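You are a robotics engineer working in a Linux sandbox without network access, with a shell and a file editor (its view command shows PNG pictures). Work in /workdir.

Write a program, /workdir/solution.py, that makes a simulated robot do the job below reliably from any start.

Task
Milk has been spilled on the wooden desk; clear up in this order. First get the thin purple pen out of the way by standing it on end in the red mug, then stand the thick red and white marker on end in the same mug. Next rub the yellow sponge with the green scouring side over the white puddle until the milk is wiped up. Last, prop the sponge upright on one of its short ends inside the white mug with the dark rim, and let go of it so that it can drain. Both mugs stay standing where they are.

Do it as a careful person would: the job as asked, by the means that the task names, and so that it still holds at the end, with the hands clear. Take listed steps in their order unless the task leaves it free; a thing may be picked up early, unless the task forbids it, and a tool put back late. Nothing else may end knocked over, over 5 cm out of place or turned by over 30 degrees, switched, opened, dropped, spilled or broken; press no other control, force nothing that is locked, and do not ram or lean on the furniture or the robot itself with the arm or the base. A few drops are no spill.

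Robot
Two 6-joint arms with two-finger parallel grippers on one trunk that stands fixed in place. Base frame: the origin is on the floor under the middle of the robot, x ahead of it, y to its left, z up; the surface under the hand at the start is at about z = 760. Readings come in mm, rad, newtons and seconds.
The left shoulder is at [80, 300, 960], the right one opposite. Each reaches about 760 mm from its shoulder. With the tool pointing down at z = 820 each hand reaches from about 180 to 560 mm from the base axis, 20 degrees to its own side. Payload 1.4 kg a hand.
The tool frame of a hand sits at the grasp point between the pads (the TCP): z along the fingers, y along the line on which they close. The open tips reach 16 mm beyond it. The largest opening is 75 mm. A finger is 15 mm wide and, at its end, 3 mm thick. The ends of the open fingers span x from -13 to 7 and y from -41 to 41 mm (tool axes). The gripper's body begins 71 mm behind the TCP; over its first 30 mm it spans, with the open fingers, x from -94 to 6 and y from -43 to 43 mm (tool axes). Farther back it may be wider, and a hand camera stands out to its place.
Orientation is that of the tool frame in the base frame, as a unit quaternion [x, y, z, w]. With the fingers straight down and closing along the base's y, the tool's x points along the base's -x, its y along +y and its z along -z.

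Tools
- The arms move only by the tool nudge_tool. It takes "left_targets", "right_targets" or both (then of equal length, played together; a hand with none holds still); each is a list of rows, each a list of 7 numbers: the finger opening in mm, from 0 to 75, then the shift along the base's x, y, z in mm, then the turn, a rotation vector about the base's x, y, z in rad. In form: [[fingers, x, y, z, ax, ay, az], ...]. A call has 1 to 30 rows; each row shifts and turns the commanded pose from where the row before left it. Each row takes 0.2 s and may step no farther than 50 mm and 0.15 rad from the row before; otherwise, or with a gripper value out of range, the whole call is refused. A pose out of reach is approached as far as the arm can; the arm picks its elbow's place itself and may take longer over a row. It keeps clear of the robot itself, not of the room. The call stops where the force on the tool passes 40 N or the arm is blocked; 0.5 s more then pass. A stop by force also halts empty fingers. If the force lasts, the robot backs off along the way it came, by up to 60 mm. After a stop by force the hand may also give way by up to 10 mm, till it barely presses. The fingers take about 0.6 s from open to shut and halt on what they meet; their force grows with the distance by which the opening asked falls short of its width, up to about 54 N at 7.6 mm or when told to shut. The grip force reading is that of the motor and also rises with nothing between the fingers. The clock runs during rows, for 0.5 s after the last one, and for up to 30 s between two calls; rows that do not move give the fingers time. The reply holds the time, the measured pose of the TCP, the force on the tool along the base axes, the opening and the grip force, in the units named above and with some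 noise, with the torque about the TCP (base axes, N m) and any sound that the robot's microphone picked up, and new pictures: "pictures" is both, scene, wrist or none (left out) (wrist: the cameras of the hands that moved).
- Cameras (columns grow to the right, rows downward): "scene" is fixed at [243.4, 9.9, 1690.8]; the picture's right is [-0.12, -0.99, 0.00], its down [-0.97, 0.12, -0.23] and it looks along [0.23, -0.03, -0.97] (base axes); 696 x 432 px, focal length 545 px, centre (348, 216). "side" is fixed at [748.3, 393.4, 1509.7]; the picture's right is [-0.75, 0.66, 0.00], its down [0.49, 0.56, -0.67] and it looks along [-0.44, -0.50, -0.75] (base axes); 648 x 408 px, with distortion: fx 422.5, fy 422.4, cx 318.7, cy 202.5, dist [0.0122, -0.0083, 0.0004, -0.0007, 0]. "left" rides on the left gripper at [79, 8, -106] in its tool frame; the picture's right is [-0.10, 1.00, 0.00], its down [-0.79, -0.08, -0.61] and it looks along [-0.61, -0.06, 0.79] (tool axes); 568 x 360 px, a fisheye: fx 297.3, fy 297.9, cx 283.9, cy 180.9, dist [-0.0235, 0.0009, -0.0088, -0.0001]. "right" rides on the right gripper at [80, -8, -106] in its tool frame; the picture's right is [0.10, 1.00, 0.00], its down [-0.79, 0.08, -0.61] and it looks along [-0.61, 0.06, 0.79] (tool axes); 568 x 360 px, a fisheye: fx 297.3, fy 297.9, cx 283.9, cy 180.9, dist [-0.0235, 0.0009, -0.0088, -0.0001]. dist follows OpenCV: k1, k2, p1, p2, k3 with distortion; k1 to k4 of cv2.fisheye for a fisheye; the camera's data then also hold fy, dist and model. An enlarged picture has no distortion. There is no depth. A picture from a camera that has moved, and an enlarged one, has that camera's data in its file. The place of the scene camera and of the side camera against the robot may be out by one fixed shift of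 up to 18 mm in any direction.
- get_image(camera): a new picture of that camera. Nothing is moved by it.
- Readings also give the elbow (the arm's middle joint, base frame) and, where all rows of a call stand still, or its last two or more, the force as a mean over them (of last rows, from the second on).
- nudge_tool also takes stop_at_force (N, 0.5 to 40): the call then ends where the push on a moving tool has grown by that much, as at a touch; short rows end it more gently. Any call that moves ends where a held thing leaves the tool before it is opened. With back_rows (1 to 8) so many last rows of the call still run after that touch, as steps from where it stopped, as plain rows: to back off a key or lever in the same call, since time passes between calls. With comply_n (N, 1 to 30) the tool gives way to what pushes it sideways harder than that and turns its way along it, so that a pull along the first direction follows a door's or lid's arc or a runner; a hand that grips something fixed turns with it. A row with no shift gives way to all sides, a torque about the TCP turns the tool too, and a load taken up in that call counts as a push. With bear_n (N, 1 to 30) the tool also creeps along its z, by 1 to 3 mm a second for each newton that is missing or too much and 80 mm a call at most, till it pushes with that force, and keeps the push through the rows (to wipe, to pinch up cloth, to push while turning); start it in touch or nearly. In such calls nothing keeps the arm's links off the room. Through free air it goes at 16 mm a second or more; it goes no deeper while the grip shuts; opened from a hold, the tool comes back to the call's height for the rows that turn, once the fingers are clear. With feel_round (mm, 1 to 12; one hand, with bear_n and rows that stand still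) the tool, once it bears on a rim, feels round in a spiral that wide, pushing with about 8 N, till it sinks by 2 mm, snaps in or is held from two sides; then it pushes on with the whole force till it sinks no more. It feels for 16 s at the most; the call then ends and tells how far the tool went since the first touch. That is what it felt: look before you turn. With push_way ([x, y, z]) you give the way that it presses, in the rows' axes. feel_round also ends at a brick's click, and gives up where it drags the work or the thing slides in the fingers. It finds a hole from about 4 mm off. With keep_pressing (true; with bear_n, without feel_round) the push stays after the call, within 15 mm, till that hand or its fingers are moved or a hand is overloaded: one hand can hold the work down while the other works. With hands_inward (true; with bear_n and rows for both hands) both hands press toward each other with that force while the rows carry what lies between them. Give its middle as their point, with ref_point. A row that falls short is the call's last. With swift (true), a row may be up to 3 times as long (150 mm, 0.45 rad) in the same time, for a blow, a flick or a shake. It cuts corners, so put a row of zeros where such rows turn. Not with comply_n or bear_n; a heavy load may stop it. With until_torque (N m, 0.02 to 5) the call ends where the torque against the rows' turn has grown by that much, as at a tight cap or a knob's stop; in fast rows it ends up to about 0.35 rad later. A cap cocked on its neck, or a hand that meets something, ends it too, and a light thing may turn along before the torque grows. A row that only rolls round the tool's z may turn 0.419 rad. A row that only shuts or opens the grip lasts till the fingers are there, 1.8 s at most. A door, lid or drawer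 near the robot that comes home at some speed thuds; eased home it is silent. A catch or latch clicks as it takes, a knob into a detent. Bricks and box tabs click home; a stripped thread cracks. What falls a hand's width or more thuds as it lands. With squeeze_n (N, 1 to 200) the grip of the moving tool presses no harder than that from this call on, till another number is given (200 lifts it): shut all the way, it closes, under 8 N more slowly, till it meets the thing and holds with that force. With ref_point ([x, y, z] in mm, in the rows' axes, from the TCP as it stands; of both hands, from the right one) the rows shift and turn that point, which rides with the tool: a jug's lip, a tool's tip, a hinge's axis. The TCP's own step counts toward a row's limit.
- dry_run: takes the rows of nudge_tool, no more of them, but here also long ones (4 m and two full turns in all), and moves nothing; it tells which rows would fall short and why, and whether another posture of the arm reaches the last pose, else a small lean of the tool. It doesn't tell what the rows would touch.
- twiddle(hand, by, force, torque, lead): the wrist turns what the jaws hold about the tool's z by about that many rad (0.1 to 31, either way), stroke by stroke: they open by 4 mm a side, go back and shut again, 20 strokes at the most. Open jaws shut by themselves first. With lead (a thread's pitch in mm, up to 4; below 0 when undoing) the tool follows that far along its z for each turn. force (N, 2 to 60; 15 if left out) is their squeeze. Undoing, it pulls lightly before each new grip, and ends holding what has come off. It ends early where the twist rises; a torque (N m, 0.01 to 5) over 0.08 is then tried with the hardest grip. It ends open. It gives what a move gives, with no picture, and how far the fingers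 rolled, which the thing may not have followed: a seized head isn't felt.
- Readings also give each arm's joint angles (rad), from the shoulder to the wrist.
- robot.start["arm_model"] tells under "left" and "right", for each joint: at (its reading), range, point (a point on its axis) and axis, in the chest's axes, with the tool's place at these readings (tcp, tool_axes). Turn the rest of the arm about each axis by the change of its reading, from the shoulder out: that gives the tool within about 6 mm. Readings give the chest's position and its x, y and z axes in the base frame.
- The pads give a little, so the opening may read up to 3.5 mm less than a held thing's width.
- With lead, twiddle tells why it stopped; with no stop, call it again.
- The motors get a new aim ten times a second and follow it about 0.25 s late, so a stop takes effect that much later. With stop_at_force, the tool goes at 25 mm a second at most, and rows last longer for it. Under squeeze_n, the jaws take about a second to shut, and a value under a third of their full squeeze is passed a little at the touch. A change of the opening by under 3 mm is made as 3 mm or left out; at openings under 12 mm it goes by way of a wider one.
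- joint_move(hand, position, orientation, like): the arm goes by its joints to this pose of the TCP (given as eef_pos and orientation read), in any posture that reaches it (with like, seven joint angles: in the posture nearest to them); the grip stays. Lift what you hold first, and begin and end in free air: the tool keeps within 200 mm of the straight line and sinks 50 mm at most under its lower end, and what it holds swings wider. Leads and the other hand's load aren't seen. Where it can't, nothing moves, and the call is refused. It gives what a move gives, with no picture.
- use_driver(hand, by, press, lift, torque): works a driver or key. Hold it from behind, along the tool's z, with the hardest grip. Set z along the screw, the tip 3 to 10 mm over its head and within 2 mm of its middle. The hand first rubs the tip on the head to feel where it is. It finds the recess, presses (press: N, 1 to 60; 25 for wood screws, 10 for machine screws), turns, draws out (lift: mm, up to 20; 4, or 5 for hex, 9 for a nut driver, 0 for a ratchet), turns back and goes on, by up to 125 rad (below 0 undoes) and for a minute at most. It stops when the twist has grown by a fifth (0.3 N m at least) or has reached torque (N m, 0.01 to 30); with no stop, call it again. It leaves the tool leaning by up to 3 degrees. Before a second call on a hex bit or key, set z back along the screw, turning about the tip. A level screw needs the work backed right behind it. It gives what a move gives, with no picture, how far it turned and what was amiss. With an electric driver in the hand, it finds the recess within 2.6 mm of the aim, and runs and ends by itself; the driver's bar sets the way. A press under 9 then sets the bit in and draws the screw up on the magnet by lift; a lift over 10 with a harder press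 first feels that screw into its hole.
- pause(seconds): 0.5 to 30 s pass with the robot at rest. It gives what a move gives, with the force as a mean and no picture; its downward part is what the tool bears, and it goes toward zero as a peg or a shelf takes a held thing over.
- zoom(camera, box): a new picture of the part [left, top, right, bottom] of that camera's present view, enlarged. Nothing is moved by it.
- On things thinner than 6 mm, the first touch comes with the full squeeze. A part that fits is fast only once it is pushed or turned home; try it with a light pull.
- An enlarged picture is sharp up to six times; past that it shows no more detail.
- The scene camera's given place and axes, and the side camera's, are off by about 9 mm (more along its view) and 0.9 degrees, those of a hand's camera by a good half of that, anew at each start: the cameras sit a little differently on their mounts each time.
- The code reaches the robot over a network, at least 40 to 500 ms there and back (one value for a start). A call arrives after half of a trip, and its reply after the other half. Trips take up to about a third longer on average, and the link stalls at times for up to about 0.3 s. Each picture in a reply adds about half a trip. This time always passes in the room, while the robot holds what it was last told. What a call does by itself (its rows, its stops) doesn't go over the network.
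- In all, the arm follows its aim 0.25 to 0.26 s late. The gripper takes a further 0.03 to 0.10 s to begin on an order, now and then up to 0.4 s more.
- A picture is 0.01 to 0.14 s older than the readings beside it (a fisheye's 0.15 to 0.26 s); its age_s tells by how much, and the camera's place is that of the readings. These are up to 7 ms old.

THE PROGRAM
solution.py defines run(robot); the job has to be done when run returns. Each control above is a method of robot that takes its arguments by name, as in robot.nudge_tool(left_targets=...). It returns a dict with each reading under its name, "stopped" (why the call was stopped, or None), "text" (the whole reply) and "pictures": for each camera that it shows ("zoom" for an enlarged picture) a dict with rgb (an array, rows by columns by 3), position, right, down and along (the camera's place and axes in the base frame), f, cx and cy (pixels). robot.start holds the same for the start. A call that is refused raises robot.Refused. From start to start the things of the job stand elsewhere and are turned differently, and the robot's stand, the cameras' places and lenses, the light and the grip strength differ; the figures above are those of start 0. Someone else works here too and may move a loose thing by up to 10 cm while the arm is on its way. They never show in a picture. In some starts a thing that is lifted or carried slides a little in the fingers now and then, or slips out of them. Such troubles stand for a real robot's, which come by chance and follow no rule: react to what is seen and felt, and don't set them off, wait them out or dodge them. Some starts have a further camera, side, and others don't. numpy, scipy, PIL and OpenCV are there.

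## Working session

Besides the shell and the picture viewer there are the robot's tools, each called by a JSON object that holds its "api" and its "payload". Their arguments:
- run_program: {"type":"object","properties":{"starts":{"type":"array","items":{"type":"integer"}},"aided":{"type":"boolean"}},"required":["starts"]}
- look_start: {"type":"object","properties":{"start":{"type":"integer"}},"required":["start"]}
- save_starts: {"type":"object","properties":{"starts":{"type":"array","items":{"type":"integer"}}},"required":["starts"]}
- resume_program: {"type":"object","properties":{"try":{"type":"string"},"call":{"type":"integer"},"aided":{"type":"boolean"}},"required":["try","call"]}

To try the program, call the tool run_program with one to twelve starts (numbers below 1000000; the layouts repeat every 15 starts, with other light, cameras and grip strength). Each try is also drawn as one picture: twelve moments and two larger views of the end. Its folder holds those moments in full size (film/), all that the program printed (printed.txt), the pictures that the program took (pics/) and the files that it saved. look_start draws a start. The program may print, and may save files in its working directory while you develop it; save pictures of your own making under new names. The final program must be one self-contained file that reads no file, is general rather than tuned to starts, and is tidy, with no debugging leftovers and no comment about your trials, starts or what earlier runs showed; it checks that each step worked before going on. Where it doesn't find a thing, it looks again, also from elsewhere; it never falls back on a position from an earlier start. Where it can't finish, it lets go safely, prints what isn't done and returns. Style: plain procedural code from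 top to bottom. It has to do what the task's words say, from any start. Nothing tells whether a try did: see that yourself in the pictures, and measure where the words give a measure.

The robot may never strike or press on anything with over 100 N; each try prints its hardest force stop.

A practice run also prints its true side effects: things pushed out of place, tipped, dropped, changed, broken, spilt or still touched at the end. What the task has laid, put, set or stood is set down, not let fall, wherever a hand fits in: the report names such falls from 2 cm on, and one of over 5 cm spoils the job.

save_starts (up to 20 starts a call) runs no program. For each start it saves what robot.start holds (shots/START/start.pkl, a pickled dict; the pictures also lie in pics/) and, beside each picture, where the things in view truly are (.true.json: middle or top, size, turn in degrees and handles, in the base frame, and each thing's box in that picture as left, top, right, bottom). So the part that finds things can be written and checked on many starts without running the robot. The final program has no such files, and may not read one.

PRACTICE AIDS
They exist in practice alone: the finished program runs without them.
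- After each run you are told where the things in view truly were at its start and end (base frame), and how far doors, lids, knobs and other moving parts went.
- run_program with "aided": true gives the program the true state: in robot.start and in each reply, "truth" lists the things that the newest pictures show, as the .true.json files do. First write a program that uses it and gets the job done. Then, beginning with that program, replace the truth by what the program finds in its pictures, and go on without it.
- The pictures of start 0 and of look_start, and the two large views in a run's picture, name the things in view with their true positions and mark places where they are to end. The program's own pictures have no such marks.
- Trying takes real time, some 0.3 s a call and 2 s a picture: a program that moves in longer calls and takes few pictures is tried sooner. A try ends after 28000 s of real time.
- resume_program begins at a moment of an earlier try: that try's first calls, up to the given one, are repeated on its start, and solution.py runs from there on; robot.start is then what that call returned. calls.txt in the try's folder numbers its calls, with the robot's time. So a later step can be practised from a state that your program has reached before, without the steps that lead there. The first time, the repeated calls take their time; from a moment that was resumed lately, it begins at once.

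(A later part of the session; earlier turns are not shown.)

```bash
cd /workdir; cat src/g_look.py src/h_job.py
```

```text
# ---------------------------------------------------------------- looking

CAMERA_SHIFT = {}  # each hand camera's offset from its given place
SEEN_IN_MUG = {}   # the rods that a hand's camera saw standing after they were let go: their poses from the mug

DESK_MIDDLE = np.array([510.0, 0, DESK])
DESK_SPAN = (200, 450)
FIXED_DOUBTS = (1, 0.005)


def arm_bodies():
    bodies = []
    for hand in SIDE:
        links, pose = arm_chain(hand, np.delete(NOW[hand + "_joint angles"], 2))
        bodies += [np.vstack([box(a - 45, a + 45), box(b - 45, b + 45)]) for a, b in zip(links, links[1:])]
        bodies += [placed(pose, piece + 12 * np.sign(piece - piece.mean(0))) for piece in hand_pieces(75)]
    return bodies


def fixed_picture(robot, camera, centre, span):
    """An enlarged picture, from a fixed camera, of the desk around a place."""
    view = robot.start["pictures"][camera]
    size = view["rgb"].shape[1::-1]
    reach = np.array([*span, 30])
    pixels = project(view, box(centre - reach, centre + reach))
    low = np.clip(pixels.min(0), 0, np.subtract(size, 60))
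    high = np.clip(pixels.max(0), low + 60, size)
    reply = robot.zoom(camera=camera, box=[int(value) for value in (*low, *high)])
    return prepare(reply["pictures"]["zoom"], arm_bodies())


def hand_picture(robot, hand):
    NOW.update(robot.get_image(camera=hand))
    picture, pose = NOW["pictures"][hand], tool(hand)
    picture = {**picture, **{axis: LEVEL[hand] @ picture[axis] for axis in ("right", "down", "along")}}
    picture["position"] = pose[0] + LEVEL[hand] @ (picture["position"] - pose[0]) + pose[1] @ CAMERA_SHIFT[hand]
    pieces = finger_pieces(NOW[hand + "_opening"]) + [box((-94, -43, -80), (6, 43, -64))]
    return prepare(picture, [placed(pose, piece) for piece in pieces])


def desk_views(robot):
    """Pictures of the desk, first from the fixed cameras, then from the hands; each with its doubts."""
    for camera in ("scene", "side"):
        if camera in robot.start["pictures"]:
            yield fixed_picture(robot, camera, DESK_MIDDLE + 30 * Z, DESK_SPAN), FIXED_DOUBTS
    for hand, side in SIDE.items():
        for y in (300, 80):
            travel(robot, hand, (np.array([500.0, y * side, DESK + 240]), attitude(0, -0.5)))
            yield hand_picture(robot, hand), (8, 0.04)
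        park(robot, hand)


def bodies_on_desk():
    return [body for name, pose in THINGS.items() for body in body_of(name, pose)]


def look_into_mug(robot, mug_name):
    """Takes a close look at a mug for its handle and for what stands in it."""
    picture = fixed_picture(robot, "scene", THINGS[mug_name][0], (85, 85))
    mug, quality = locate(picture, mug_name, THINGS[mug_name][0], (30, 30), FIXED_DOUBTS, THINGS[mug_name])
    THINGS[mug_name] = mug = with_handle(picture, mug_name, mug if quality > 0.4 else THINGS[mug_name])
    for name in HOME:
        if HOME[name] == mug_name and name not in THINGS:
            pose, shown = standing_sponge(picture, mug) if name == "sponge" else standing_rod(picture, name, mug)
            if shown > (0.45 if name == "sponge" else 0.8):
                STANDING[name] = pose
            elif name in SEEN_IN_MUG:
                STANDING[name] = moved(SEEN_IN_MUG[name], mug[0])


def survey(robot):
    """Parks the hands and finds everything anew; what one camera doesn't show is sought with the next."""
    for hand in SIDE:
        park(robot, hand)
    SPOTS.update({kind: points - SPOTS["origin"] for kind, points in SPOTS.items()})
    fits, looked_into = {}, set()
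    THINGS.clear()
    STANDING.clear()
    for count, (picture, doubts) in enumerate(desk_views(robot)):
        for name in HEIGHT:
            if name not in THINGS and name not in STANDING:
                fits[name] = locate(picture, name, DESK_MIDDLE + HEIGHT[name] * Z, DESK_SPAN, doubts)
                if fits[name][1] > (0.42 if name in MUGS else 0.7):
                    THINGS[name] = fits[name][0]
        if count == 0:
            SPOTS["tall"] = tall_spots(picture)
        for mug_name in set(MUGS) & set(THINGS) - looked_into:
            look_into_mug(robot, mug_name)
            looked_into.add(mug_name)
        for name in HOME:
            if name not in STANDING and fits[name][1] > 0.5:
                THINGS[name] = fits[name][0]
        if not len(SPOTS["puddle"]):
            puddle = puddle_in(picture, (500, 0), (220, 420), bodies_on_desk())
            if puddle is not None:
                SPOTS["puddle"] = SPOTS["milk"] = puddle
        if len(THINGS) + len(STANDING) == len(HEIGHT) and len(SPOTS["puddle"]):
            break
    for hand in SIDE:
        park(robot, hand)
    places = [np.r_[pose[0][:2], DESK] for pose in THINGS.values()]
    SPOTS["desk"] = np.vstack([SPOTS["desk"], SPOTS["puddle"][::50], *places])
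    for name in set(MUGS) & set(THINGS):
        SPOTS["tall"] = SPOTS["tall"][np.linalg.norm((SPOTS["tall"] - THINGS[name][0])[:, :2], axis=1) > 75]


def look_at_milk(robot):
    picture = fixed_picture(robot, "scene", SPOTS["puddle"].mean(0), (110, 110))
    SPOTS["milk"] = milk_left(picture, SPOTS["puddle"], bodies_on_desk())


def check_neighbours(robot, wanted):
    """Looks whether someone has moved one of the other things while the hand was on its way."""
    picture = fixed_picture(robot, "scene", DESK_MIDDLE + 30 * Z, DESK_SPAN)
    for name in [name for name in THINGS if name != wanted]:
        before = moved(THINGS[name], -SPOTS["origin"])
        hidden = sample(picture["hidden"], project(picture, np.vstack(body_of(name, before))), 1.0).mean()
        if hidden > 0.5 or refine(picture, name, before, before, [3, 3, 1, 0.01, 0.01, 0.05])[1] > 0.3:
            continue
        pose, quality = locate(picture, name, before[0], (110, 110), FIXED_DOUBTS, before)
        if quality > 0.45:
            shift_thing(name, pose[0] - before[0])
            THINGS[name] = THINGS[name][0], with_handle(picture, name, pose)[1] if name in MUGS else pose[1]
        elif name in MUGS and hidden < 0.2 and quality < 0.2:
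            raise Setback(f"the {name} has been moved")


def shift_thing(name, shift):
    THINGS[name] = moved(THINGS[name], shift)
    STANDING.update({other: moved(pose, shift) for other, pose in STANDING.items() if HOME[other] == name})


def track(picture, hand, name, span, leeway, tilt_doubt):
    """Finds a thing anew in a hand's picture. Tells whether it was "unseen", "there" or has "moved".

    The tilt that a mug or the sponge seems to have is the hand's own, and corrects its readings.
    A shift within the leeway is taken for the cameras' disagreement, and all known places follow it.
    """
    expected = THINGS[name]
    pose, quality = locate(picture, name, expected[0], (span, span), (8, tilt_doubt), expected)
    if quality < 0.45:
        return "unseen"
    turn, point = levelling(pose), AIM[hand][0]
    if name not in RODS and tilt_doubt > 0.01 and quality > 0.6 and np.linalg.norm(rotvec(turn @ LEVEL[hand])) < 0.2:
        LEVEL[hand], AIM[hand] = turn @ LEVEL[hand], (point, turn @ AIM[hand][1])
        pose = point + turn @ (pose[0] - point), turn @ pose[1]
    shift = pose[0] - expected[0]
    there = np.linalg.norm(shift[:2]) < leeway
    for other in THINGS if there else [name]:
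        shift_thing(other, shift)
    if there:
        SPOTS.update({kind: points + shift for kind, points in SPOTS.items()})
    if name not in MUGS:
        THINGS[name] = pose[0], levelling(pose) @ pose[1]
    return "there" if there else "moved"


def look_at_load(robot, hand):
    """Checks that the hand still holds its load and sees how it now sits in the fingers; gives the picture."""
    picture, pose = hand_picture(robot, hand), tool(hand)
    name, hold = HELD[hand]
    if not holds(hand):
        raise Setback(f"the {name} is not in the fingers")
    shape = "pinched sponge" if name == "sponge" and hold[0] @ hold[1][:, 0] > 25 else name
    spread = [6, 1, 6, 0.02, 0.15, 0.02] if name in RODS else [6, 3, 6, 0.08, 0.15, 0.08]
    changes = [(0, 0), (-0.17, 0), (0.17, 0), (-0.4, 0), (0.4, 0), (0, -12), (0, 12)]
    starts = [compose(pose, compose((slide * hold[1][:, 0], rot(pitch * Y)), hold)) for pitch, slide in changes]
    fits = [refine(picture, shape, start, start, spread, pose[1]) for start in starts]
    scores = [quality - (0.07 if index else 0) for index, (_, quality) in enumerate(fits)]
    if max(scores) > 0.35:
        hold = compose(invert(pose), fits[np.argmax(scores)][0])
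        HELD[hand] = name, hold
    hiding = shadow(picture, body_of(shape, compose(pose, hold)), 3)
    return {**picture, "hidden": np.maximum(picture["hidden"], hiding)}


def hangs_on_finger(picture, hand, left):
    """Whether the sponge has gone from the pose in which it was left, and shows right at an open fingertip."""
    pose, quality = refine(picture, "sponge", left, left, [8, 8, 8, 0.15, 0.15, 0.15])
    if quality > 0.55 and np.linalg.norm(pose[0] - left[0]) < 25:
        return False
    inside = NOW[hand + "_opening"] / 2 - 3
    points = [placed(tool(hand), [[x, side * inside, z] for x, z in ((2, 12), (-4, 6), (-10, 0))]) for side in (-1, 1)]
    return sample(picture["foam"], project(picture, points)).mean(1).max() > 0.6


# ---------------------------------------------------------------- the steps of the job

def look_at_thing(robot, hand, name, span, leeway, tilt_doubt):
    found = track(hand_picture(robot, hand), hand, name, span, leeway, tilt_doubt)
    if found != "there":
        raise Setback(f"the {name} is {found}")


def miss_of(hand, goal):
    """The way from the hand to a goal: forward, sideways and up."""
    return (goal[0] - tool(hand)[0]) @ rot(bearing(np.cross(goal[1][:, 1], Z)) * Z)


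def come_over(robot, hand, name, style, heights, tolerance):
    """Steers the hand to these heights over its grip, looking at each, until it is in line at the last."""
    for height in heights:
        steer(robot, hand, moved(grip_on(name, THINGS[name], style), height * Z))
        look_at_thing(robot, hand, name, 30, 25, 0.05)
        forward, sideways, up = miss_of(hand, grip_on(name, THINGS[name], style))
        if -up < heights[-1] + 12 and abs(sideways) < tolerance and abs(forward) < 5:
            break


def straddle_sponge(robot, hand, style):
    """Brings the open fingers down on both sides of the sponge, which leaves them little room."""
    for _ in range(3):
        come_over(robot, hand, "sponge", style, (38, 37, 36), 2)
        for height in (17, 0):
            steer(robot, hand, moved(grip_on("sponge", THINGS["sponge"], style), height * Z), 12)
            look_at_thing(robot, hand, "sponge", 0, 12, 0.01)
            _, sideways, up = miss_of(hand, grip_on("sponge", THINGS["sponge"], style))
            if abs(sideways) > 6.5:
                break
            if -up < 7:
                return
        glide(robot, hand, moved(AIM[hand], 45 * Z))
    raise Setback("the fingers don't come down beside the sponge")


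def pick_up(robot, name, hand, style):
    """Comes down on a lying thing in stages, looking at each, takes it and lifts it."""
    FAILED.append((name, hand, style[0]))
    travel(robot, hand, moved(grip_on(name, THINGS[name], style), 110 * Z), OPEN[name])
    check_neighbours(robot, name)
    look_at_thing(robot, hand, name, 70, 45, 0.06)
    if room(hand_balls(hand, grip_on(name, THINGS[name], style), OPEN[name]), obstacles(name)) < -2:
        raise Setback(f"there is no room for the hand at the {name}")
    if name in RODS:
        come_over(robot, hand, name, style, (58, 24, 22), 4)
        steer(robot, hand, moved(grip_on(name, THINGS[name], style), 7 * Z), 12)
        touch_down(robot, hand)
    else:
        come_over(robot, hand, name, style, (68,), 2)
        straddle_sponge(robot, hand, style)
    HELD[hand] = name, hold_for(name, THINGS.pop(name), style)
    set_fingers(robot, hand, 0 if name in RODS else 48 if style[3] < 25 else 42)
    if not holds(hand) or name in RODS and abs(NOW[hand + "_opening"] - WIDTH[name]) > 6:
        let_go(robot, hand)
        raise Setback(f"the fingers have missed the {name}")
    rise(robot, hand, 110)
    look_at_load(robot, hand)
    FAILED.pop()


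def let_go(robot, hand):
    """Opens the fingers and draws them away, from the sponge along their length, so that no tip catches in it."""
    name, hold = HELD[hand]
    set_fingers(robot, hand, OPEN[name])
    del HELD[hand]
    start, left = AIM[hand], compose(tool(hand), hold)
    way = Z if name in RODS else -start[1][:, 2]
    for shake in (0, 8, 14):
        if shake:
            glide(robot, hand, start, 18)
            follow(robot, hand, [moved(start, shake * side * start[1][:, 1]) for side in (0, 1, -1, 1, -1, 0)])
        glide(robot, hand, moved(start, 10 * Z + 70 * way), 18)
        picture = hand_picture(robot, hand)
        if name in RODS or not hangs_on_finger(picture, hand, left):
            break
    return picture


def lay_down(robot, hand):
    """Lays the held thing on a free spot of the desk and takes the hand off it."""
    travel(robot, hand, moved(best_rest(hand, *HELD[hand]), 85 * Z))
    look_at_load(robot, hand)
    steer(robot, hand, moved(best_rest(hand, *HELD[hand]), 8 * Z))
    touch_down(robot, hand)
    let_go(robot, hand)


def plan_placing(hand):
    name, hold = HELD[hand]
    danger, placing = best_placing(hand, name, hold)
    if danger > 2 or release_height(hand, name, hold, placing) > MUG_FLOOR + 25 - HEIGHT[HOME[name]]:
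        raise Setback(f"the {name} can't be stood up from this grip")
    return placing


def come_to_mug(robot, hand):
    """Brings the held thing upright to just over its mug's opening; gives the placing."""
    name = HELD[hand][0]
    mug_name = HOME[name]
    for _ in range(4):
        first = plan_placing(hand)
        travel(robot, hand, lookout_pose(hand, *HELD[hand], first))
        check_neighbours(robot, mug_name)
        found = track(look_at_load(robot, hand), hand, mug_name, 130, 45, 0.08)
        if found == "unseen":
            raise Setback(f"the {mug_name} is unseen")
        placing = plan_placing(hand)
        if np.cos(placing[0] - first[0]) < 0.85:
            placing = first
        for stage, height in enumerate((50, 14, 10, 10, 10, 10)):
            foot = foot_of(*HELD[hand])[0]
            goal = pose_at_mug(*HELD[hand], placing, height)
            miss = np.linalg.norm((placed(goal, foot) - placed(tool(hand), foot))[:2])
            if found == "moved":
                break
            if stage > 1 and miss < (4 if name in RODS else 2.5) or stage == 5 and miss < 6:
                return placing
            steer(robot, hand, goal, 20, foot)
            found = track(look_at_load(robot, hand), hand, mug_name, 110, 25, 0.01)
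        if stage > 1:
            glide(robot, hand, moved(AIM[hand], 40 * placing[1]))
    raise Setback(f"the {name} doesn't come to lie over the {mug_name}")


def stand_in_mug(robot, hand):
    """Lowers the held thing into its mug, lets go of it there and looks whether it stands."""
    name = HELD[hand][0]
    mug_name = HOME[name]
    placing = come_to_mug(robot, hand)
    for stage in range(3):
        foot = foot_of(*HELD[hand])[0]
        depth = release_height(hand, *HELD[hand], placing) if stage else -18
        target = placed(pose_at_mug(*HELD[hand], placing, depth), foot)
        way = target - placed(tool(hand), foot)
        if stage == 2 and way[2] > -3:
            break
        down = way[2] * placing[1] / placing[1][2]
        glide(robot, hand, moved(AIM[hand], down + np.clip(way - down, -3, 3)), 12, foot)
        blocked = placed(tool(hand), foot)[2] > target[2] + (24 if stage else 14)
        found = track(look_at_load(robot, hand), hand, mug_name, 30, 18, 0.01)
        off = np.linalg.norm((placed(tool(hand), foot_of(*HELD[hand])[0]) - THINGS[mug_name][0])[:2])
        if blocked or found == "moved" or off > 38:
            raise Setback(f"the {name} has not gone into the {mug_name}")
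    picture = let_go(robot, hand)
    track(picture, hand, mug_name, 30, 25, 0.01)
    mug = THINGS[mug_name]
    STANDING[name], shown = standing_rod(picture, name, mug) if name in RODS else standing_sponge(picture, mug)
    if name in RODS and shown > 0.45:
        SEEN_IN_MUG[name] = moved(STANDING[name], -mug[0])


def wipe(robot, hand):
    """Sets the held sponge on the milk and rubs it round in loops, as wide as the neighbours allow."""
    yaw = best_stroke(hand, *HELD[hand])[1]
    travel(robot, hand, moved(resting_pose(*HELD[hand], SPOTS["milk"].mean(0), yaw), 85 * Z))
    check_neighbours(robot, "sponge")
    look_at_load(robot, hand)
    middle, fixed = resting_pose(*HELD[hand], SPOTS["milk"].mean(0), yaw), obstacles()
    if room(hand_balls(hand, middle, OPENING[hand], HELD[hand]), fixed) < 0:
        raise Setback("there is no room for the hand at the milk")
    steer(robot, hand, moved(middle, 8 * Z))
    touch_down(robot, hand)
    pressed = np.r_[middle[0][:2], AIM[hand][0][2] - 2], middle[1]
    path = [AIM[hand], pressed, pressed, pressed]
    angles = np.arange(0, 8 * np.pi, np.pi / 8)
    for angle, widest in zip(angles, np.interp(angles, [0, 2 * np.pi, 7 * np.pi, 8 * np.pi], [12, 40, 44, 0])):
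        for radius in np.linspace(widest, 0, 12):
            pose = moved(middle, radius * heading(angle))
            if slack(hand, pose) > 0.05 and room(hand_balls(hand, pose, OPENING[hand], HELD[hand]), fixed) > 12:
                break
        path += line_path(path[-1], moved(pressed, radius * heading(angle)), 25)[1:]
    follow(robot, hand, path + [pressed])
    rise(robot, hand, 100)
    look_at_load(robot, hand)


def attempt(robot, name):
    """One try at the next step with this thing; one that can't be taken by its end is first laid elsewhere."""
    wiping = name == "sponge" and len(SPOTS["milk"]) > 0
    by_end = not wiping
    danger, hand, style = best_grip(name, by_end)
    if by_end and danger > 0.9:
        other = best_grip(name, False)
        if other[0] < danger:
            by_end, (danger, hand, style) = False, other
    if danger > 1.3:
        raise Setback(f"there is no way to take the {name}")
    pick_up(robot, name, hand, style)
    if wiping:
        wipe(robot, hand)
    if by_end:
        stand_in_mug(robot, hand)
    else:
        lay_down(robot, hand)


def recover(robot):
    """After a setback: lifts the hands out of harm's way and lays down what they still hold."""
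    for hand in SIDE:
        for _ in range(3):
            try:
                if hand in HELD and holds(hand):
                    lowest = balls_of(HELD[hand][0], compose(tool(hand), HELD[hand][1]))[:, 2].min()
                    glide(robot, hand, moved(AIM[hand], max(DESK + 130 - lowest, 0) * Z))
                    lay_down(robot, hand)
                HELD.pop(hand, None)
                park(robot, hand)
                break
            except Setback as setback:
                print("Setback:", setback)


def get_ready(robot):
    """Parks the hands and finds where their cameras sit."""
    NOW.update(robot.start)
    SPOTS.update({kind: np.zeros((0, 3)) for kind in ("tall", "puddle", "milk", "desk")}, origin=np.zeros(3))
    for hand in SIDE:
        AIM[hand], OPENING[hand] = tool(hand), 75
    for hand in SIDE:
        park(robot, hand)
        NOW.update(robot.get_image(camera=hand))
        pictures = [robot.start["pictures"][hand], NOW["pictures"][hand]]
        CAMERA_SHIFT[hand] = camera_shift(pictures, tool(hand), NOW[hand + "_opening"])


def left_to_do():
    """The steps that are not done, in their order, each with the thing that it needs."""
    steps = [("stand the pen in the red mug", "pen", "pen" in STANDING),
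             ("stand the marker in the red mug", "marker", "marker" in STANDING),
             ("wipe up the milk", "sponge", len(SPOTS["puddle"]) and not len(SPOTS["milk"])),
             ("stand the sponge in the white mug", "sponge", "sponge" in STANDING)]
    return [(words, name) for words, name, done in steps if not done]


def run(robot):
    get_ready(robot)
    tries = []
    for _ in range(24):
        try:
            survey(robot)
            if tries and tries[-1] == "wipe up the milk":
                look_at_milk(robot)
            steps = left_to_do()
            if not steps or tries.count(steps[0][0]) >= 6:
                break
            words, name = steps[0]
            tries.append(words)
            if name not in THINGS or HOME[name] not in THINGS or words == "wipe up the milk" and not len(SPOTS["milk"]):
                print("Not all that is needed can be found.")
                break
            attempt(robot, name)
        except Setback as setback:
            print("Setback:", setback)
            recover(robot)
    for words, _ in left_to_do():
        print("Not done:", words)
```

```bash
cd /workdir; cat src/z_dev.py tmp/p.py tmp/v.py tmp/ed.py tmp/build.sh tmp/t3.py tmp/lib.py; nproc
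```

```text
# ---------------------------------------------------------------- development log
import pickle, sys, time
np.set_printoptions(precision=1, suppress=True, linewidth=200)
LOG, MOVES = [], []
_run, _prepare, _locate, _look_at_load, _best_grip, _best_placing, _rod, _sponge, _handle, _milk, _survey = (
    run, prepare, locate, look_at_load, best_grip, best_placing, standing_rod, standing_sponge, with_handle, milk_left, survey)
def _where(depth=2):
    f, names = sys._getframe(depth), []
    while f and f.f_code.co_name != 'run':
        if f.f_code.co_name not in ('follow', 'call', 'attempt', '<lambda>'): names.append(f.f_code.co_name)
        f = f.f_back
    return '/'.join(names[::-1])
def prepare(picture, hiding=()):
    LOG.append({'picture': {**picture, 'rgb': cv2.imencode('.png', picture['rgb'])[1]}, 'hiding': list(hiding), 'fits': [], 'where': _where(),
                'now': {k: v for k, v in NOW.items() if k not in ('pictures', 'text', 'arm_model')}, 'held': dict(HELD), 'level': dict(LEVEL), 'things': dict(THINGS), 'standing': dict(STANDING), 'spots': dict(SPOTS)})
    return _prepare(picture, hiding)
def _note(kind, name, pose, q):
    LOG[-1]['fits'].append((kind, name, pose, q)); print(f'      [{len(LOG)-1}] {kind} {name} q={q:.2f}', pose[0], 'x', pose[1][:, 0].round(2).tolist())
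def locate(picture, name, *a):
    r = _locate(picture, name, *a); _note('locate', name, *r); return r
def standing_rod(picture, name, mug):
    r = _rod(picture, name, mug); _note('standing', name, *r); return r
def standing_sponge(picture, mug):
    r = _sponge(picture, mug); _note('standing', 'sponge', *r); return r
def with_handle(picture, name, pose):
    r = _handle(picture, name, pose); LOG[-1]['handle'] = r; print('      handle', name, round(np.degrees(bearing(r[1][:, 0])))); return r
def milk_left(picture, puddle, covering):
    r = _milk(picture, puddle, covering); LOG[-1]['milk'] = r; print('      milk left', len(r) * 2.25); return r
def look_at_load(robot, hand):
    r = _look_at_load(robot, hand); name, hold = HELD[hand]; pose = compose(tool(hand), hold)
    shape = 'pinched sponge' if name == 'sponge' and hold[0] @ hold[1][:, 0] > 25 else name
    q = refine({**r, 'hidden': _prepare({**r}, LOG[-1]['hiding'])['hidden']}, shape, pose, pose, [.1, .1, .1, .001, .001, .001])[1]
    LOG[-1]['fits'].append(('held', shape, pose, q)); foot, way = foot_of(name, hold)
    print(f'      [{len(LOG)-1}] held {name} q={q:.2f}', hold[0], 'foot', foot, 'pitch', round(np.degrees(np.arctan2(-way[0], way[2])), 1)); return r
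def best_grip(name, by_end):
    t = time.process_time(); r = _best_grip(name, by_end)
    print('PLAN', name, 'end' if by_end else 'middle', round(r[0], 2), r[1], np.degrees(r[2][:3]), r[2][3:], 'cpu', round(time.process_time() - t, 1)); return r
def best_placing(hand, name, hold):
    r = _best_placing(hand, name, hold)
    if hand in HELD: print('SIDE', name, round(r[0], 2), r[1] and (round(np.degrees(r[1][0])), r[1][1].round(2).tolist(), r[1][2], 'release', release_height(hand, name, hold, r[1]) + HEIGHT[HOME[name]] - MUG_FLOOR))
    return r
_track, _hangs = track, hangs_on_finger
def track(picture, hand, name, span, leeway, tilt_doubt):
    r = _track(picture, hand, name, span, leeway, tilt_doubt); print('      track', r, THINGS[name][0], 'level', np.degrees(LEVEL[hand][2, :2])); return r
def hangs_on_finger(*a):
    r = _hangs(*a); print('      hangs', r); return r
def survey(robot):
    _survey(robot); print('SURVEY', NOW['time'], 'lying', list(THINGS), 'standing', list(STANDING), 'puddle', len(SPOTS['puddle']) * 4, SPOTS['puddle'].mean(0) if len(SPOTS['puddle']) else None)
class _Robot:
    def __init__(self, robot): self.robot, self.start, self.Refused, self.count = robot, robot.start, robot.Refused, 0
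    def __getattr__(self, name):
        def call(**k):
            r = getattr(self.robot, name)(**k); self.count += 1
            for h in SIDE:
                if h + '_targets' in k:
                    rows = np.array(k[h + '_targets']); path = sys._getframe(1).f_locals.get('path'); path = path[:31]; aim = path[-1]
                    t = np.array(r[h + '_eef_pos']), LEVEL[h] @ Rotation.from_quat(r[h + '_orientation']).as_matrix()
                    MOVES.append((h, path, r[h + '_joint angles'], t, _where(), dict(HELD)))
                    print(f"{self.count} t={r['time']} {h[0]} {_where()} n={len(rows)}", t[0], 'lag', t[0] - aim[0], np.degrees(rotvec(t[1] @ aim[1].T)), 'F', r[h + '_contact_force'], 'o', r[h + '_opening'], r[h + '_grip_force'], r['stopped'] or '', [l for l in r['text'].split('\n') if 'sound' in l.lower() or 'short' in l.lower()] or '')
            if r.get('truth'): print('         truth', [(t['name'], t['centre'], t.get('tilt')) for t in r['truth'] if t['name'] in ('pen', 'marker pen', 'sponge', 'mug', 'enamel mug')])
            return r
        return call
def run(robot):
    try: _run(_Robot(robot))
    finally: pickle.dump((LOG, MOVES), open('log.pkl', 'wb')); print('END', NOW['time'], CAMERA_SHIFT)
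import sys,re,glob
# p.py RUN from to [t]
L=open((glob.glob(f'/workdir/runs/{sys.argv[1]}*/log.txt')+glob.glob(f'/workdir/runs/{sys.argv[1]}*/printed.txt'))[0]).read().split('\n'); a,b=int(sys.argv[2]),int(sys.argv[3]); n=0; last={}
for l in L:
    m=re.match(r'(\d+) t=',l)
    if m: n=int(m[1])
    if 'truth' in l:
        T={k:(c,t) for k,c,t in eval(l.split('truth')[1])}; ch={k:v for k,v in T.items() if last.get(k)!=v}; last.update(T)
        if ch and a<=n<=b: print('     TRUE',' '.join(f'{k} {[int(x) for x in v[0]]} {v[1] or ""}' for k,v in ch.items()))
        continue
    if a<=n<=b:
        if 'locate' in l and re.search(r'q=0\.[0-3]',l) and len(sys.argv)<5: continue
        l=re.sub(r'F \[(.*?), (.*?), (.*?)\]',r'Fz \3',l); l=re.sub(r' +',' ',l); l=l.replace('survey/survey','survey').replace('stand_in_mug/come_to_mug','come').replace('steer/glide','steer'); l=re.sub(r' x \[.*?\]$','',l) if 'locate' in l else l
        if 'locate' in l and len(sys.argv)<5: q=re.search(r'\[\d+\]',l)[0]+re.search(r' q=\S+',l)[0]; continue
        if 'track' in l: l=l.replace('track',q if len(sys.argv)<5 else '')
        l=re.sub(r'\] \[[-\d. ]*\] Fz','] Fz',l).replace('[ ','[').replace('; the commanded pose is now the measured one','')
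        print(l[:190])
# v.py RUN cols H [idx] [crop]
from lib import *
def load_log(run): return pickle.load(open(glob.glob(f'/workdir/runs/{run}*/log.pkl')[0],'rb'))
def pic_of(e): return prepare({**e['picture'],'rgb':cv2.imdecode(e['picture']['rgb'],1)},e['hiding'])
if __name__=='__main__':
    L,M=load_log(sys.argv[1]); cols,H=int(sys.argv[2]),int(sys.argv[3])
    idx=eval('list(np.r_['+sys.argv[4]+'])') if len(sys.argv)>4 and sys.argv[4] else range(len(L)); ims=[]
    plain=len(sys.argv)>5 and 'p' in sys.argv[5]; crop=len(sys.argv)>5 and 'c' in sys.argv[5]
    for i in idx:
        if i>=len(L): continue
        e=L[i]; p=pic_of(e); k=2 if H>330 or crop else 1
        im=draw(p,[] if plain else [(n,pose) for kind,n,pose,q in e['fits'] if q>.3],k)
        if not plain:
            pts=([handle_points(e['handle'])] if 'handle' in e else [])+([e['milk'][::6]] if 'milk' in e else [])+([tall_spots(p)] if e['where'].endswith('desk_views/fixed_picture') else [])
            for P in pts:
                for q in (project(p,P) if len(P) else []): cv2.circle(im,tuple((q*k).astype(int).tolist()),k,(255,0,255),-1)
        if crop and p.get('model'): im=im[40:560,308:828]
        s=H/im.shape[0]; im=cv2.resize(im,None,fx=s,fy=s,interpolation=cv2.INTER_AREA)[:H,:int(H*(1 if crop else 1.62))]
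        ims.append(label(im,f"{i} {e['where'].split('/')[-3:][0]} "+' '.join(f'{q:.2f}' for *_,q in e['fits'])))
    sheet(ims,cols)
import re
def sub(f,a,b,n=1):
    f='/workdir/src/'+f if '/' not in f else f
    s=open(f).read(); assert s.count(a)>=1,(f,a); assert n==0 or s.count(a)==n,(f,a,s.count(a)); open(f,'w').write(s.replace(a,b))
def swap(f,start,end,new):
    f='/workdir/src/'+f if '/' not in f else f
    s=open(f).read(); a=s.index(start); b=s.index(end,a) if end else len(s); open(f,'w').write(s[:a]+new+s[b:])
cd /workdir; if [ "$1" = final ]; then cat src/[a-y]_*.py > solution.py; else cat src/[a-z]_*.py > solution.py; fi; python -m py_compile solution.py && wc -l solution.py
from v import *
L,M=load_log('008')
ims=[]
hold=L[110]['held']['right'][1]
for i in range(110,116):
    e=L[i]; pic=pic_of(e); pose=tool_of(e['now'],'right')
    pad=np.array([-3.,0,2])
    starts=[compose((slide*hold[1][:,0]+pad-rot(p*Y)@pad,rot(p*Y)),hold) for p,slide in ((0,0),(-.15,0),(.15,0),(-.35,0),(.35,0),(0,-12),(0,12))]
    fits=[refine(pic,'pinched sponge',compose(pose,s),compose(pose,s),[6,3,6,.08,.15,.08],pose[1]) for s in starts]
    def d(f):
        h=compose(invert(pose),f[0]); ft,w=foot_of('sponge',h); return f"{f[1]:.2f}/{np.degrees(np.arctan2(-w[0],w[2])):.0f}"
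    sc=[q-(.05 if k else 0) for k,(_,q) in enumerate(fits)]; best=fits[np.argmax(sc)]
    hold=compose(invert(pose),best[0]); print(i,[d(f) for f in fits],hold[0],foot_of('sponge',hold)[0],best[0][0])
    ims.append(draw(pic,[('pinched sponge',best[0])],3)[300:800,580:1180])
sheet(ims,3)
import glob,pickle,json,sys,os
_src=''.join(open(f).read() for f in sorted(glob.glob('/workdir/src/[a-y]_*.py')))
exec(compile(_src,'solution','exec'))
np.set_printoptions(precision=1,suppress=True,linewidth=170)
def tool_of(r,h): return np.array(r[h+'_eef_pos'],float),Rotation.from_quat(r[h+'_orientation']).as_matrix()
def draw(pic,items,k=1,gamma=.75):
    im=cv2.resize(pic['rgb'][:,:,::-1],None,fx=k,fy=k,interpolation=cv2.INTER_CUBIC); im=(255*(im/255.)**gamma).astype(np.uint8)
    for name,pose in items:
        for tint,c in (PARTS[name] if isinstance(name,str) else name):
            uv=project(pic,outline(pic,placed(pose,c),5)[0])
            for q in uv: cv2.circle(im,tuple(np.round(((q+.5)*k-.5)*8).astype(int).tolist()),6,(0,255,255) if tint in('pale','light') else (255,255,0),-1,cv2.LINE_AA,3)
    return im
def sheet(ims,cols,out='/workdir/tmp/m.png',H=None):
    H=H or max(i.shape[0] for i in ims)
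    ims=[i if i.shape[0]==H else cv2.resize(i,None,fx=H/i.shape[0],fy=H/i.shape[0],interpolation=cv2.INTER_AREA)[:H] for i in ims]
    W=max(i.shape[1] for i in ims); ims=[np.pad(i,((0,H-i.shape[0]),(0,W-i.shape[1]),(0,0))) for i in ims]
    while len(ims)%cols: ims.append(np.zeros_like(ims[0]))
    cv2.imwrite(out,np.vstack([np.hstack(ims[i:i+cols]) for i in range(0,len(ims),cols)]))
def label(im,t):
    im=im.copy(); cv2.putText(im,t,(4,im.shape[0]-6),0,.55,(0,0,0),3); cv2.putText(im,t,(4,im.shape[0]-6),0,.55,(0,255,0),1); return im
NAMES={'pen':'pen','marker':'marker pen','sponge':'sponge','red mug':'mug','white mug':'enamel mug'}
def truths(s):
    seen={}
    for c in ('scene','left','right','side'):
        try: t=json.load(open(f'/workdir/shots/{s}/pics/000_{c}.true.json'))
        except Exception: continue
        for th in t['things']: seen.setdefault(th['name'],th)
    return {n:true_pose(n,seen[m]) for n,m in NAMES.items() if m in seen}
def true_pose(n,th):
    c=np.array(th['centre'],float)
    if n=='sponge':
        k=np.array(th['corners'],float); a,b=k[0]-k[1]+k[3]-k[2],k[1]-k[2]+k[0]-k[3]
        yaw=bearing(a if np.linalg.norm(a)>np.linalg.norm(b) else b)
    else: yaw=np.radians(th['yaw'])
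    if 'mug' in n:
        if 'handles' in th: yaw=bearing(np.array(th['handles'][0])-c)
        c=c-(th['size'][0]-th['size'][1])/2*heading(yaw)
    c[2]=DESK+HEIGHT[n]
    return c,rot(yaw*Z)
2
```

```bash
cd /workdir; python tmp/p.py 011_start9 1 42; ls runs/011_start9
```

```text
1 t=1.6 l get_ready/park/travel n=5 [292.8 350.3 959.6] lag [2.8 0.3 -0.4] Fz 0.2 o 74.9 0.2 
     TRUE pen [515, 43, 765]  mug [548, 120, 807]  marker pen [438, 250, 769]  sponge [540, -60, 776]  enamel mug [542, -180, 800] 
3 t=3.4 r get_ready/park/travel n=5 [293. -349. 957.] lag [3. 1. -3.] Fz 1.5 o 74.9 0.1 
 handle white mug -172
 handle red mug 0
SURVEY 3.4 lying ['pen', 'marker', 'sponge', 'red mug', 'white mug'] standing [] puddle 4724 [425.7 -69.4 760. ]
PLAN pen end 0.3 left [3.3 40.1 0. ] (20, 0) cpu 0.1
8 t=10.3 l pick_up/travel n=14 [472.7 38.3 889.7] lag [-1.5 -1.6 3.6] Fz -0.5 o 31.5 0.0 
     TRUE mug [477, 100, 807] 
 [4] q=0.89 there [520.3 40.6 770.2] level [0. 0.]
11 t=12.6 l pick_up/come_over/steer n=4 [477.9 32.3 850.8] lag [6.8 -7.3 14.5] Fz 4.2 o 31.5 0.1 
 [5] q=0.90 there [521.4 39.3 768.4] level [0. 0.]
13 t=14.4 l pick_up/come_over/steer n=4 [471.7 28.2 810.6] lag [8.2 -16.2 18.5] Fz 4.1 o 31.5 0.0 
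     TRUE mug [478, 107, 807] 
 [6] q=0.87 there [519.8 40.8 768.6] level [0. 0.]
15 t=15.8 l pick_up/come_over/steer n=2 [465.6 34.1 802.7] lag [5.4 -15.8 12.4] Fz 2.1 o 31.2 0.0 
     TRUE mug [479, 111, 807] 
 [7] q=0.87 there [519.4 40.5 769.2] level [0. 0.]
17 t=17.4 l pick_up/steer n=3 [469.6 34.3 794.9] lag [6.9 -15.3 19. ] Fz 4.4 o 31.2 0.2 
     TRUE mug [482, 116, 807] 
18 t=18.4 l pick_up/touch_down/glide n=2 [468.3 36.4 785.4] lag [5.6 -13.2 15.5] Fz 3.8 o 31.5 0.0 
     TRUE mug [482, 119, 808] 
19 t=19.4 l pick_up/touch_down/glide n=2 [467.8 36.8 782.4] lag [5.1 -12.8 18.5] Fz 6.3 o 31.5 0.1 
     TRUE mug [481, 119, 807] 
20 t=20.4 l pick_up/touch_down/glide n=2 [467.7 36.8 782. ] lag [5. -12.8 24.1] Fz 10.4 o 31.5 0.0 
21 t=22.4 l pick_up/set_fingers n=1 [468.1 43.6 781.2] lag [5.4 -6. 23.3] Fz 10.3 o 7.8 23.7 
     TRUE pen [516, 50, 765] 18
22 t=24.1 l pick_up/rise/glide n=5 [460.6 51. 862.5] lag [-2.1 1.4 -7.5] Fz -2.2 o 7.8 23.7 
     TRUE pen [505, 57, 843] 20
 [8] held pen q=0.69 [-27.7 0.1 41.6] foot [-77.7 -0.4 83.1] pitch 50.3
SIDE pen 0.09 (-132, [-0.12, 0.05, 0.99], array([0., 0., 0.]), 'release', np.float64(3.0))
24 t=29.1 l come/travel n=20 [453.6 68.1 1028.7] lag [-0.2 1.5 2.4] Fz 1.0 o 7.8 23.5 
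     TRUE pen [452, 67, 975] 70
 [10] held pen q=0.77 [-27. 0.6 41.9] foot [-77. 0.2 83.4] pitch 50.2
 [10] q=0.91 moved [476.5 115.6 871.2] level [0.6 -1. ]
SIDE pen 0.07 (-138, [-0.12, 0.05, 0.99], array([0., 0., 0.]), 'release', np.float64(3.0))
SIDE pen 0.07 (-138, [-0.12, 0.05, 0.99], array([0., 0., 0.]), 'release', np.float64(3.0))
27 t=31.2 l come/travel n=4 [366.9 47.1 1032.2] lag [1.9 -2.1 -2.6] Fz 0.5 o 7.8 23.7 
     TRUE pen [371, 54, 978] 80
 [12] held pen q=0.77 [-26.6 0.7 41.7] foot [-76.5 0.6 83.4] pitch 50.1
 [12] q=0.74 there [461.2 110.3 866. ] level [-3.6 -1.1]
SIDE pen 0.06 (-138, [-0.12, 0.06, 0.99], array([0., 0., 0.]), 'release', np.float64(3.0))
30 t=33.6 l come/steer n=6 [425.2 112.2 1023.6] lag [-0.3 -1.6 -5.4] Fz 0.5 o 7.8 23.6 
     TRUE pen [441, 125, 970] 96
 [13] held pen q=0.70 [-25.1 0.5 40.9] foot [-74.5 0.2 83.1] pitch 49.5
 [13] q=0.59 there [460.9 116.9 865.6] level [-3.6 -1.1]
32 t=35.2 l come/steer n=3 [431.6 118.6 998.7] lag [-0.6 -0.2 4.5] Fz 1.3 o 7.8 24.0 
     TRUE pen [449, 130, 946] 96
 [14] held pen q=0.70 [-25.1 0.5 40.2] foot [-74.8 0.3 82.1] pitch 49.8
 [14] q=0.58 there [461. 117.9 863.9] level [-3.6 -1.1]
34 t=37.2 l stand_in_mug/glide n=5 [433.7 117. 955.2] lag [-0.7 -0.9 5.5] Fz 1.2 o 7.8 23.4 
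     TRUE pen [452, 128, 902] 96
 [15] held pen q=0.69 [-25.2 0.5 40.6] foot [-74.6 0.1 82.8] pitch 49.5
 [15] q=0.76 there [458.9 118.2 869.9] level [-3.6 -1.1]
36 t=39.6 l stand_in_mug/glide n=7 [440. 111.2 891.7] lag [-0.3 -3.2 5.7] Fz 1.6 o 7.8 23.8 
     TRUE pen [459, 123, 839] 96
 [16] held pen q=0.55 [-22.2 0.6 39.9] foot [-69.8 0.4 84.1] pitch 47.1
 [16] q=0.84 there [460.7 117.8 866.2] level [-3.6 -1.1]
38 t=41.0 l stand_in_mug/glide n=2 [439.7 111.3 884.6] lag [0.9 -2.3 5.4] Fz 2.9 o 7.8 23.8 
     TRUE pen [459, 124, 832] 96
 [17] held pen q=0.50 [-20.1 0.7 39.4] foot [-66.7 0.5 84.7] pitch 45.8
 [17] q=0.83 there [460.9 117.7 865.9] level [-3.6 -1.1]
40 t=42.4 l stand_in_mug/let_go/set_fingers n=1 [439.4 111.4 884.3] lag [0.6 -2.2 5.1] Fz 2.3 o 31.7 0.1 
     TRUE pen [452, 126, 831] 101
41 t=44.2 l stand_in_mug/let_go/glide n=6 [437.4 115.3 951.6] lag [-1.4 1.7 -7.6] Fz -2.2 o 31.7 0.0 
     TRUE pen [444, 120, 830] 109
 [18] q=0.75 there [461.1 118.3 866.2] level [-3.6 -1.1]
 [18] standing pen q=1.00 [437.1 117.7 840.6] x [0.0, -0.13, 0.99]
calls.txt
film
film.png
log.pkl
pics
printed.txt
solution.py
```

```bash
cd /workdir; python tmp/p.py 011_start9 8 12 t; cd tmp; python v.py 011_start9 3 330 '0,3:8'; tail -5 ../runs/011_start9/calls.txt; tail -12 ../runs/011_start9/printed.txt | cut -c1-250
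```

```text
8 t=10.3 l pick_up/travel n=14 [472.7 38.3 889.7] lag [-1.5 -1.6 3.6] Fz -0.5 o 31.5 0.0 
     TRUE mug [477, 100, 807] 
 [4] locate pen q=0.89 [520.3 40.6 770.2]
  there [520.3 40.6 770.2] level [0. 0.]
11 t=12.6 l pick_up/come_over/steer n=4 [477.9 32.3 850.8] lag [6.8 -7.3 14.5] Fz 4.2 o 31.5 0.1 
 [5] locate pen q=0.90 [521.4 39.3 768.4]
  there [521.4 39.3 768.4] level [0. 0.]
282 359.7 s get_image
283 364.7 s nudge_tool
284 364.8 s zoom
285 367.1 s zoom
286 367.6 s zoom
      [121] locate white mug q=0.76 [ 567.3 -179.   840.2] x [1.0, 0.1, -0.0]
         truth [('pen', [443.0, 137.0, 831.0], 93), ('mug', [481.0, 119.0, 807.0], 0), ('marker pen', [466.0, 125.0, 834.0], 90), ('sponge', [555.0, -175.0, 811.0], None), ('enamel mug', [542.0, -180.0, 800.0], 0)]
      [122] locate white mug q=0.63 [ 565.  -177.7  840.8] x [0.97, 0.24, -0.01]
      handle white mug -172
      [122] standing sponge q=0.94 [ 561.7 -175.4  811.4] x [-0.0, -0.01, -1.0]
         truth [('pen', [443.0, 137.0, 831.0], 93), ('mug', [481.0, 119.0, 807.0], 0), ('marker pen', [466.0, 125.0, 834.0], 90), ('sponge', [555.0, -175.0, 811.0], None), ('enamel mug', [542.0, -180.0, 800.0], 0)]
      [123] locate red mug q=0.88 [472.9 123.7 855.7] x [1.0, 0.07, 0.02]
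      handle red mug -24
      [123] standing pen q=1.00 [458.8 146.5 829. ] x [0.22, -0.04, -0.98]
      [123] standing marker q=1.00 [467.4 120.4 831. ] x [-0.22, -0.13, -0.97]
SURVEY 364.7 lying ['red mug', 'white mug'] standing ['sponge', 'pen', 'marker'] puddle 4724 [425.7 -69.4 760. ]
END 364.7 {'left': array([-5.1, -1.4,  7.1]), 'right': array([ 10.1,  -0.3, -10.5])}
```

View /workdir/tmp/m.png

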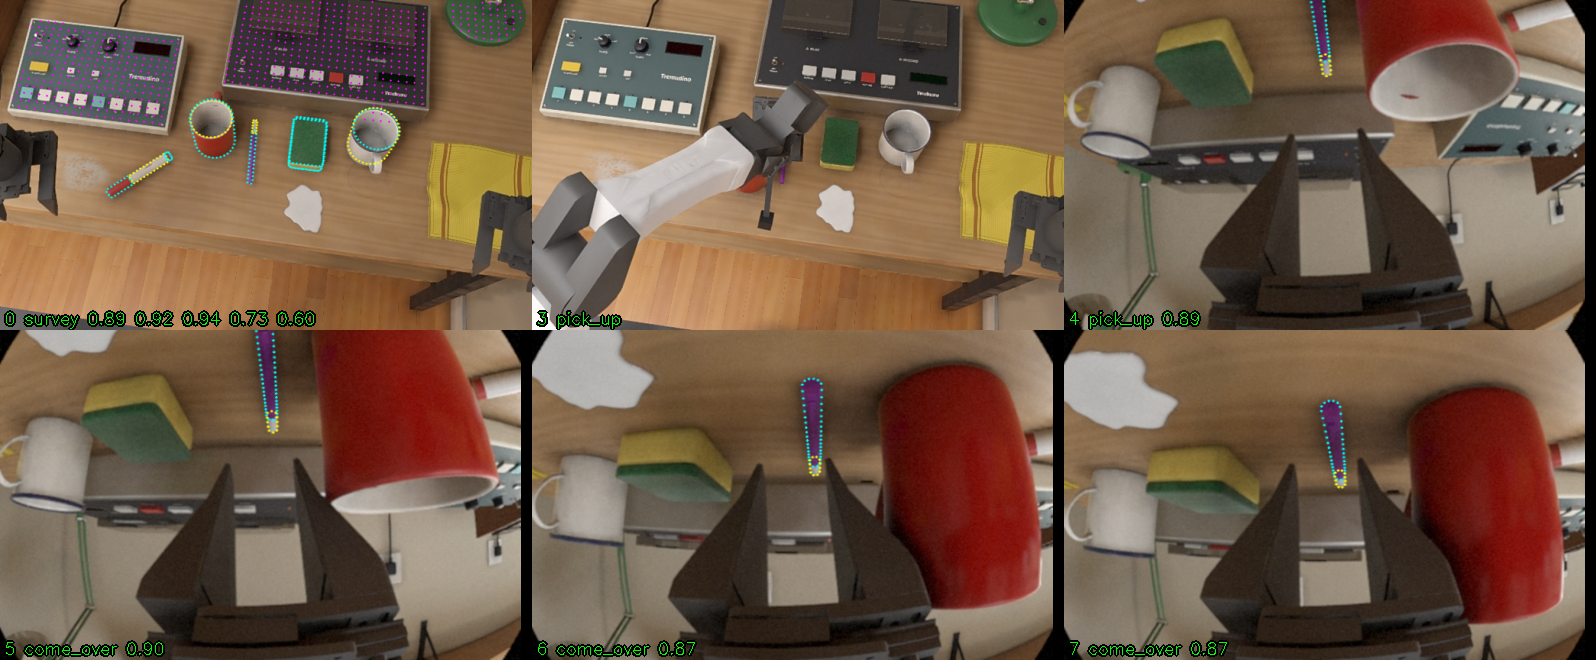

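```bash
cd /workdir; python tmp/p.py 011_start9 42 215 | grep -v '^SIDE' | cut -c1-150 | grep -n -E 'Setback|PLAN|held marker|SURVEY|stop|force' | head -70
```

```text
5:SURVEY 49.4 lying ['marker', 'sponge', 'red mug', 'white mug'] standing ['pen'] puddle 4724 [425.7 -69.4 760. ]
6:PLAN marker end 0.21 left [-46.8 40.1 0. ] (20, 0) cpu 1.1
22: [27] held marker q=0.47 [-13.2 -0.6 47.8] foot [-42.7 -1.8 108.5] pitch 25.9
25: [29] held marker q=0.65 [-15.8 -1.7 53.5] foot [-47.9 -1.9 112.9] pitch 28.4
29: [30] held marker q=0.62 [-15.6 -1.5 54.1] foot [-47.3 -1.6 113.6] pitch 28.0
33: [31] held marker q=0.59 [-9.3 -1.5 42.3] foot [-39.7 -2.4 102.6] pitch 26.7
37: [32] held marker q=0.70 [-35.2 -1.3 39.7] foot [-89. -0.9 80.5] pitch 52.8
39:Setback: the marker has not gone into the red mug
44: [33] held marker q=0.50 [-37.7 -1.1 42. ] foot [-92. -0.5 82.1] pitch 53.6
61:SURVEY 101.8 lying ['marker', 'sponge', 'red mug', 'white mug'] standing ['pen'] puddle 4724 [425.7 -69.4 760. ]
62:PLAN marker end 0.3 left [-7.3 34.4 0. ] (20, 0) cpu 1.3
75: [42] held marker q=0.69 [-38.2 -1.3 40. ] foot [-93.9 -1. 78.2] pitch 55.5
78: [44] held marker q=0.66 [-38.1 -1.1 41.3] foot [-93.7 -1.1 79.6] pitch 55.5
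82: [45] held marker q=0.54 [-19.8 -0.9 51.8] foot [-58.5 -1.1 107. ] pitch 35.0
86: [46] held marker q=0.60 [-36.9 -1.1 39.8] foot [-92.3 -0.9 78.4] pitch 55.1
90: [47] held marker q=0.46 [-37.6 -0.9 40.2] foot [-93.4 -0.8 78.1] pitch 55.8
94: [48] held marker q=0.47 [-38.2 -1.1 40.9] foot [-94.2 -1.1 78.5] pitch 56.2
98: [49] held marker q=0.43 [-36.6 -1.1 39.5] foot [-91.9 -1. 78.3] pitch 54.9
102: [50] held marker q=0.51 [-18.4 -0.9 50.5] foot [-56.4 -0.9 106.3] pitch 34.2
104:Setback: the marker has not gone into the red mug
109: [51] held marker q=0.67 [-38.3 -0.7 40.8] foot [-93.9 -0.6 79.1] pitch 55.4
130:SURVEY 162.6 lying ['marker', 'sponge', 'red mug', 'white mug'] standing ['pen'] puddle 4724 [425.7 -69.4 760. ]
131:PLAN marker end 0.21 left [-9.7 34.4 0. ] (20, 0) cpu 1.2
145: [60] held marker q=0.63 [-40.1 -0.7 41.6] foot [-94.6 -0.9 81.3] pitch 53.9
148: [62] held marker q=0.58 [-40.4 -0.2 43.2] foot [-95.1 -0.5 82.8] pitch 54.1
152: [63] held marker q=0.59 [-20.9 -0.1 56.6] foot [-56.2 -0.6 114. ] pitch 31.6
156: [64] held marker q=0.70 [-39.3 -0.5 42. ] foot [-94.1 -0.4 81.4] pitch 54.2
160: [65] held marker q=0.56 [-40.7 -0.3 43. ] foot [-95.8 -0.4 81.8] pitch 54.8
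164: [66] held marker q=0.51 [-40.7 -0.2 43.2] foot [-96.1 -0.3 81.8] pitch 55.1
168: [67] held marker q=0.62 [-20.1 -0.1 54.1] foot [-55.5 -0.3 111.6] pitch 31.6
170:Setback: the marker has not gone into the red mug
175: [68] held marker q=0.75 [-41.3 -0.3 43.8] foot [-96.1 -0.4 83.3] pitch 54.2
193:SURVEY 220.9 lying ['marker', 'sponge', 'red mug', 'white mug'] standing ['pen'] puddle 4724 [425.7 -69.4 760. ]
194:PLAN marker end 0.21 left [-9.7 34.4 0. ] (20, 0) cpu 1.6
208: [77] held marker q=0.65 [-38.6 -0. 40.9] foot [-93. -0.3 80.8] pitch 53.8
211: [79] held marker q=0.57 [-38.1 -0.1 41.4] foot [-92.6 -0.6 81.2] pitch 53.9
215: [80] held marker q=0.64 [-38.3 0. 41.3] foot [-93.1 -0.5 80.7] pitch 54.3
219: [81] held marker q=0.64 [-38.3 0. 41.8] foot [-93. -0.9 81.3] pitch 54.2
223: [82] held marker q=0.63 [-38.3 -0.1 42. ] foot [-93.1 -0.8 81.5] pitch 54.3
227: [83] held marker q=0.53 [-37.3 -0. 40.8] foot [-91.8 -0.5 80.7] pitch 53.8
240:SURVEY 262.6 lying ['sponge', 'red mug', 'white mug'] standing ['pen', 'marker'] puddle 4724 [425.7 -69.4 760. ]
241:PLAN sponge middle 0.11 right [-0.1 40.1 -5.7] (45.4, 8) cpu 0.2
```

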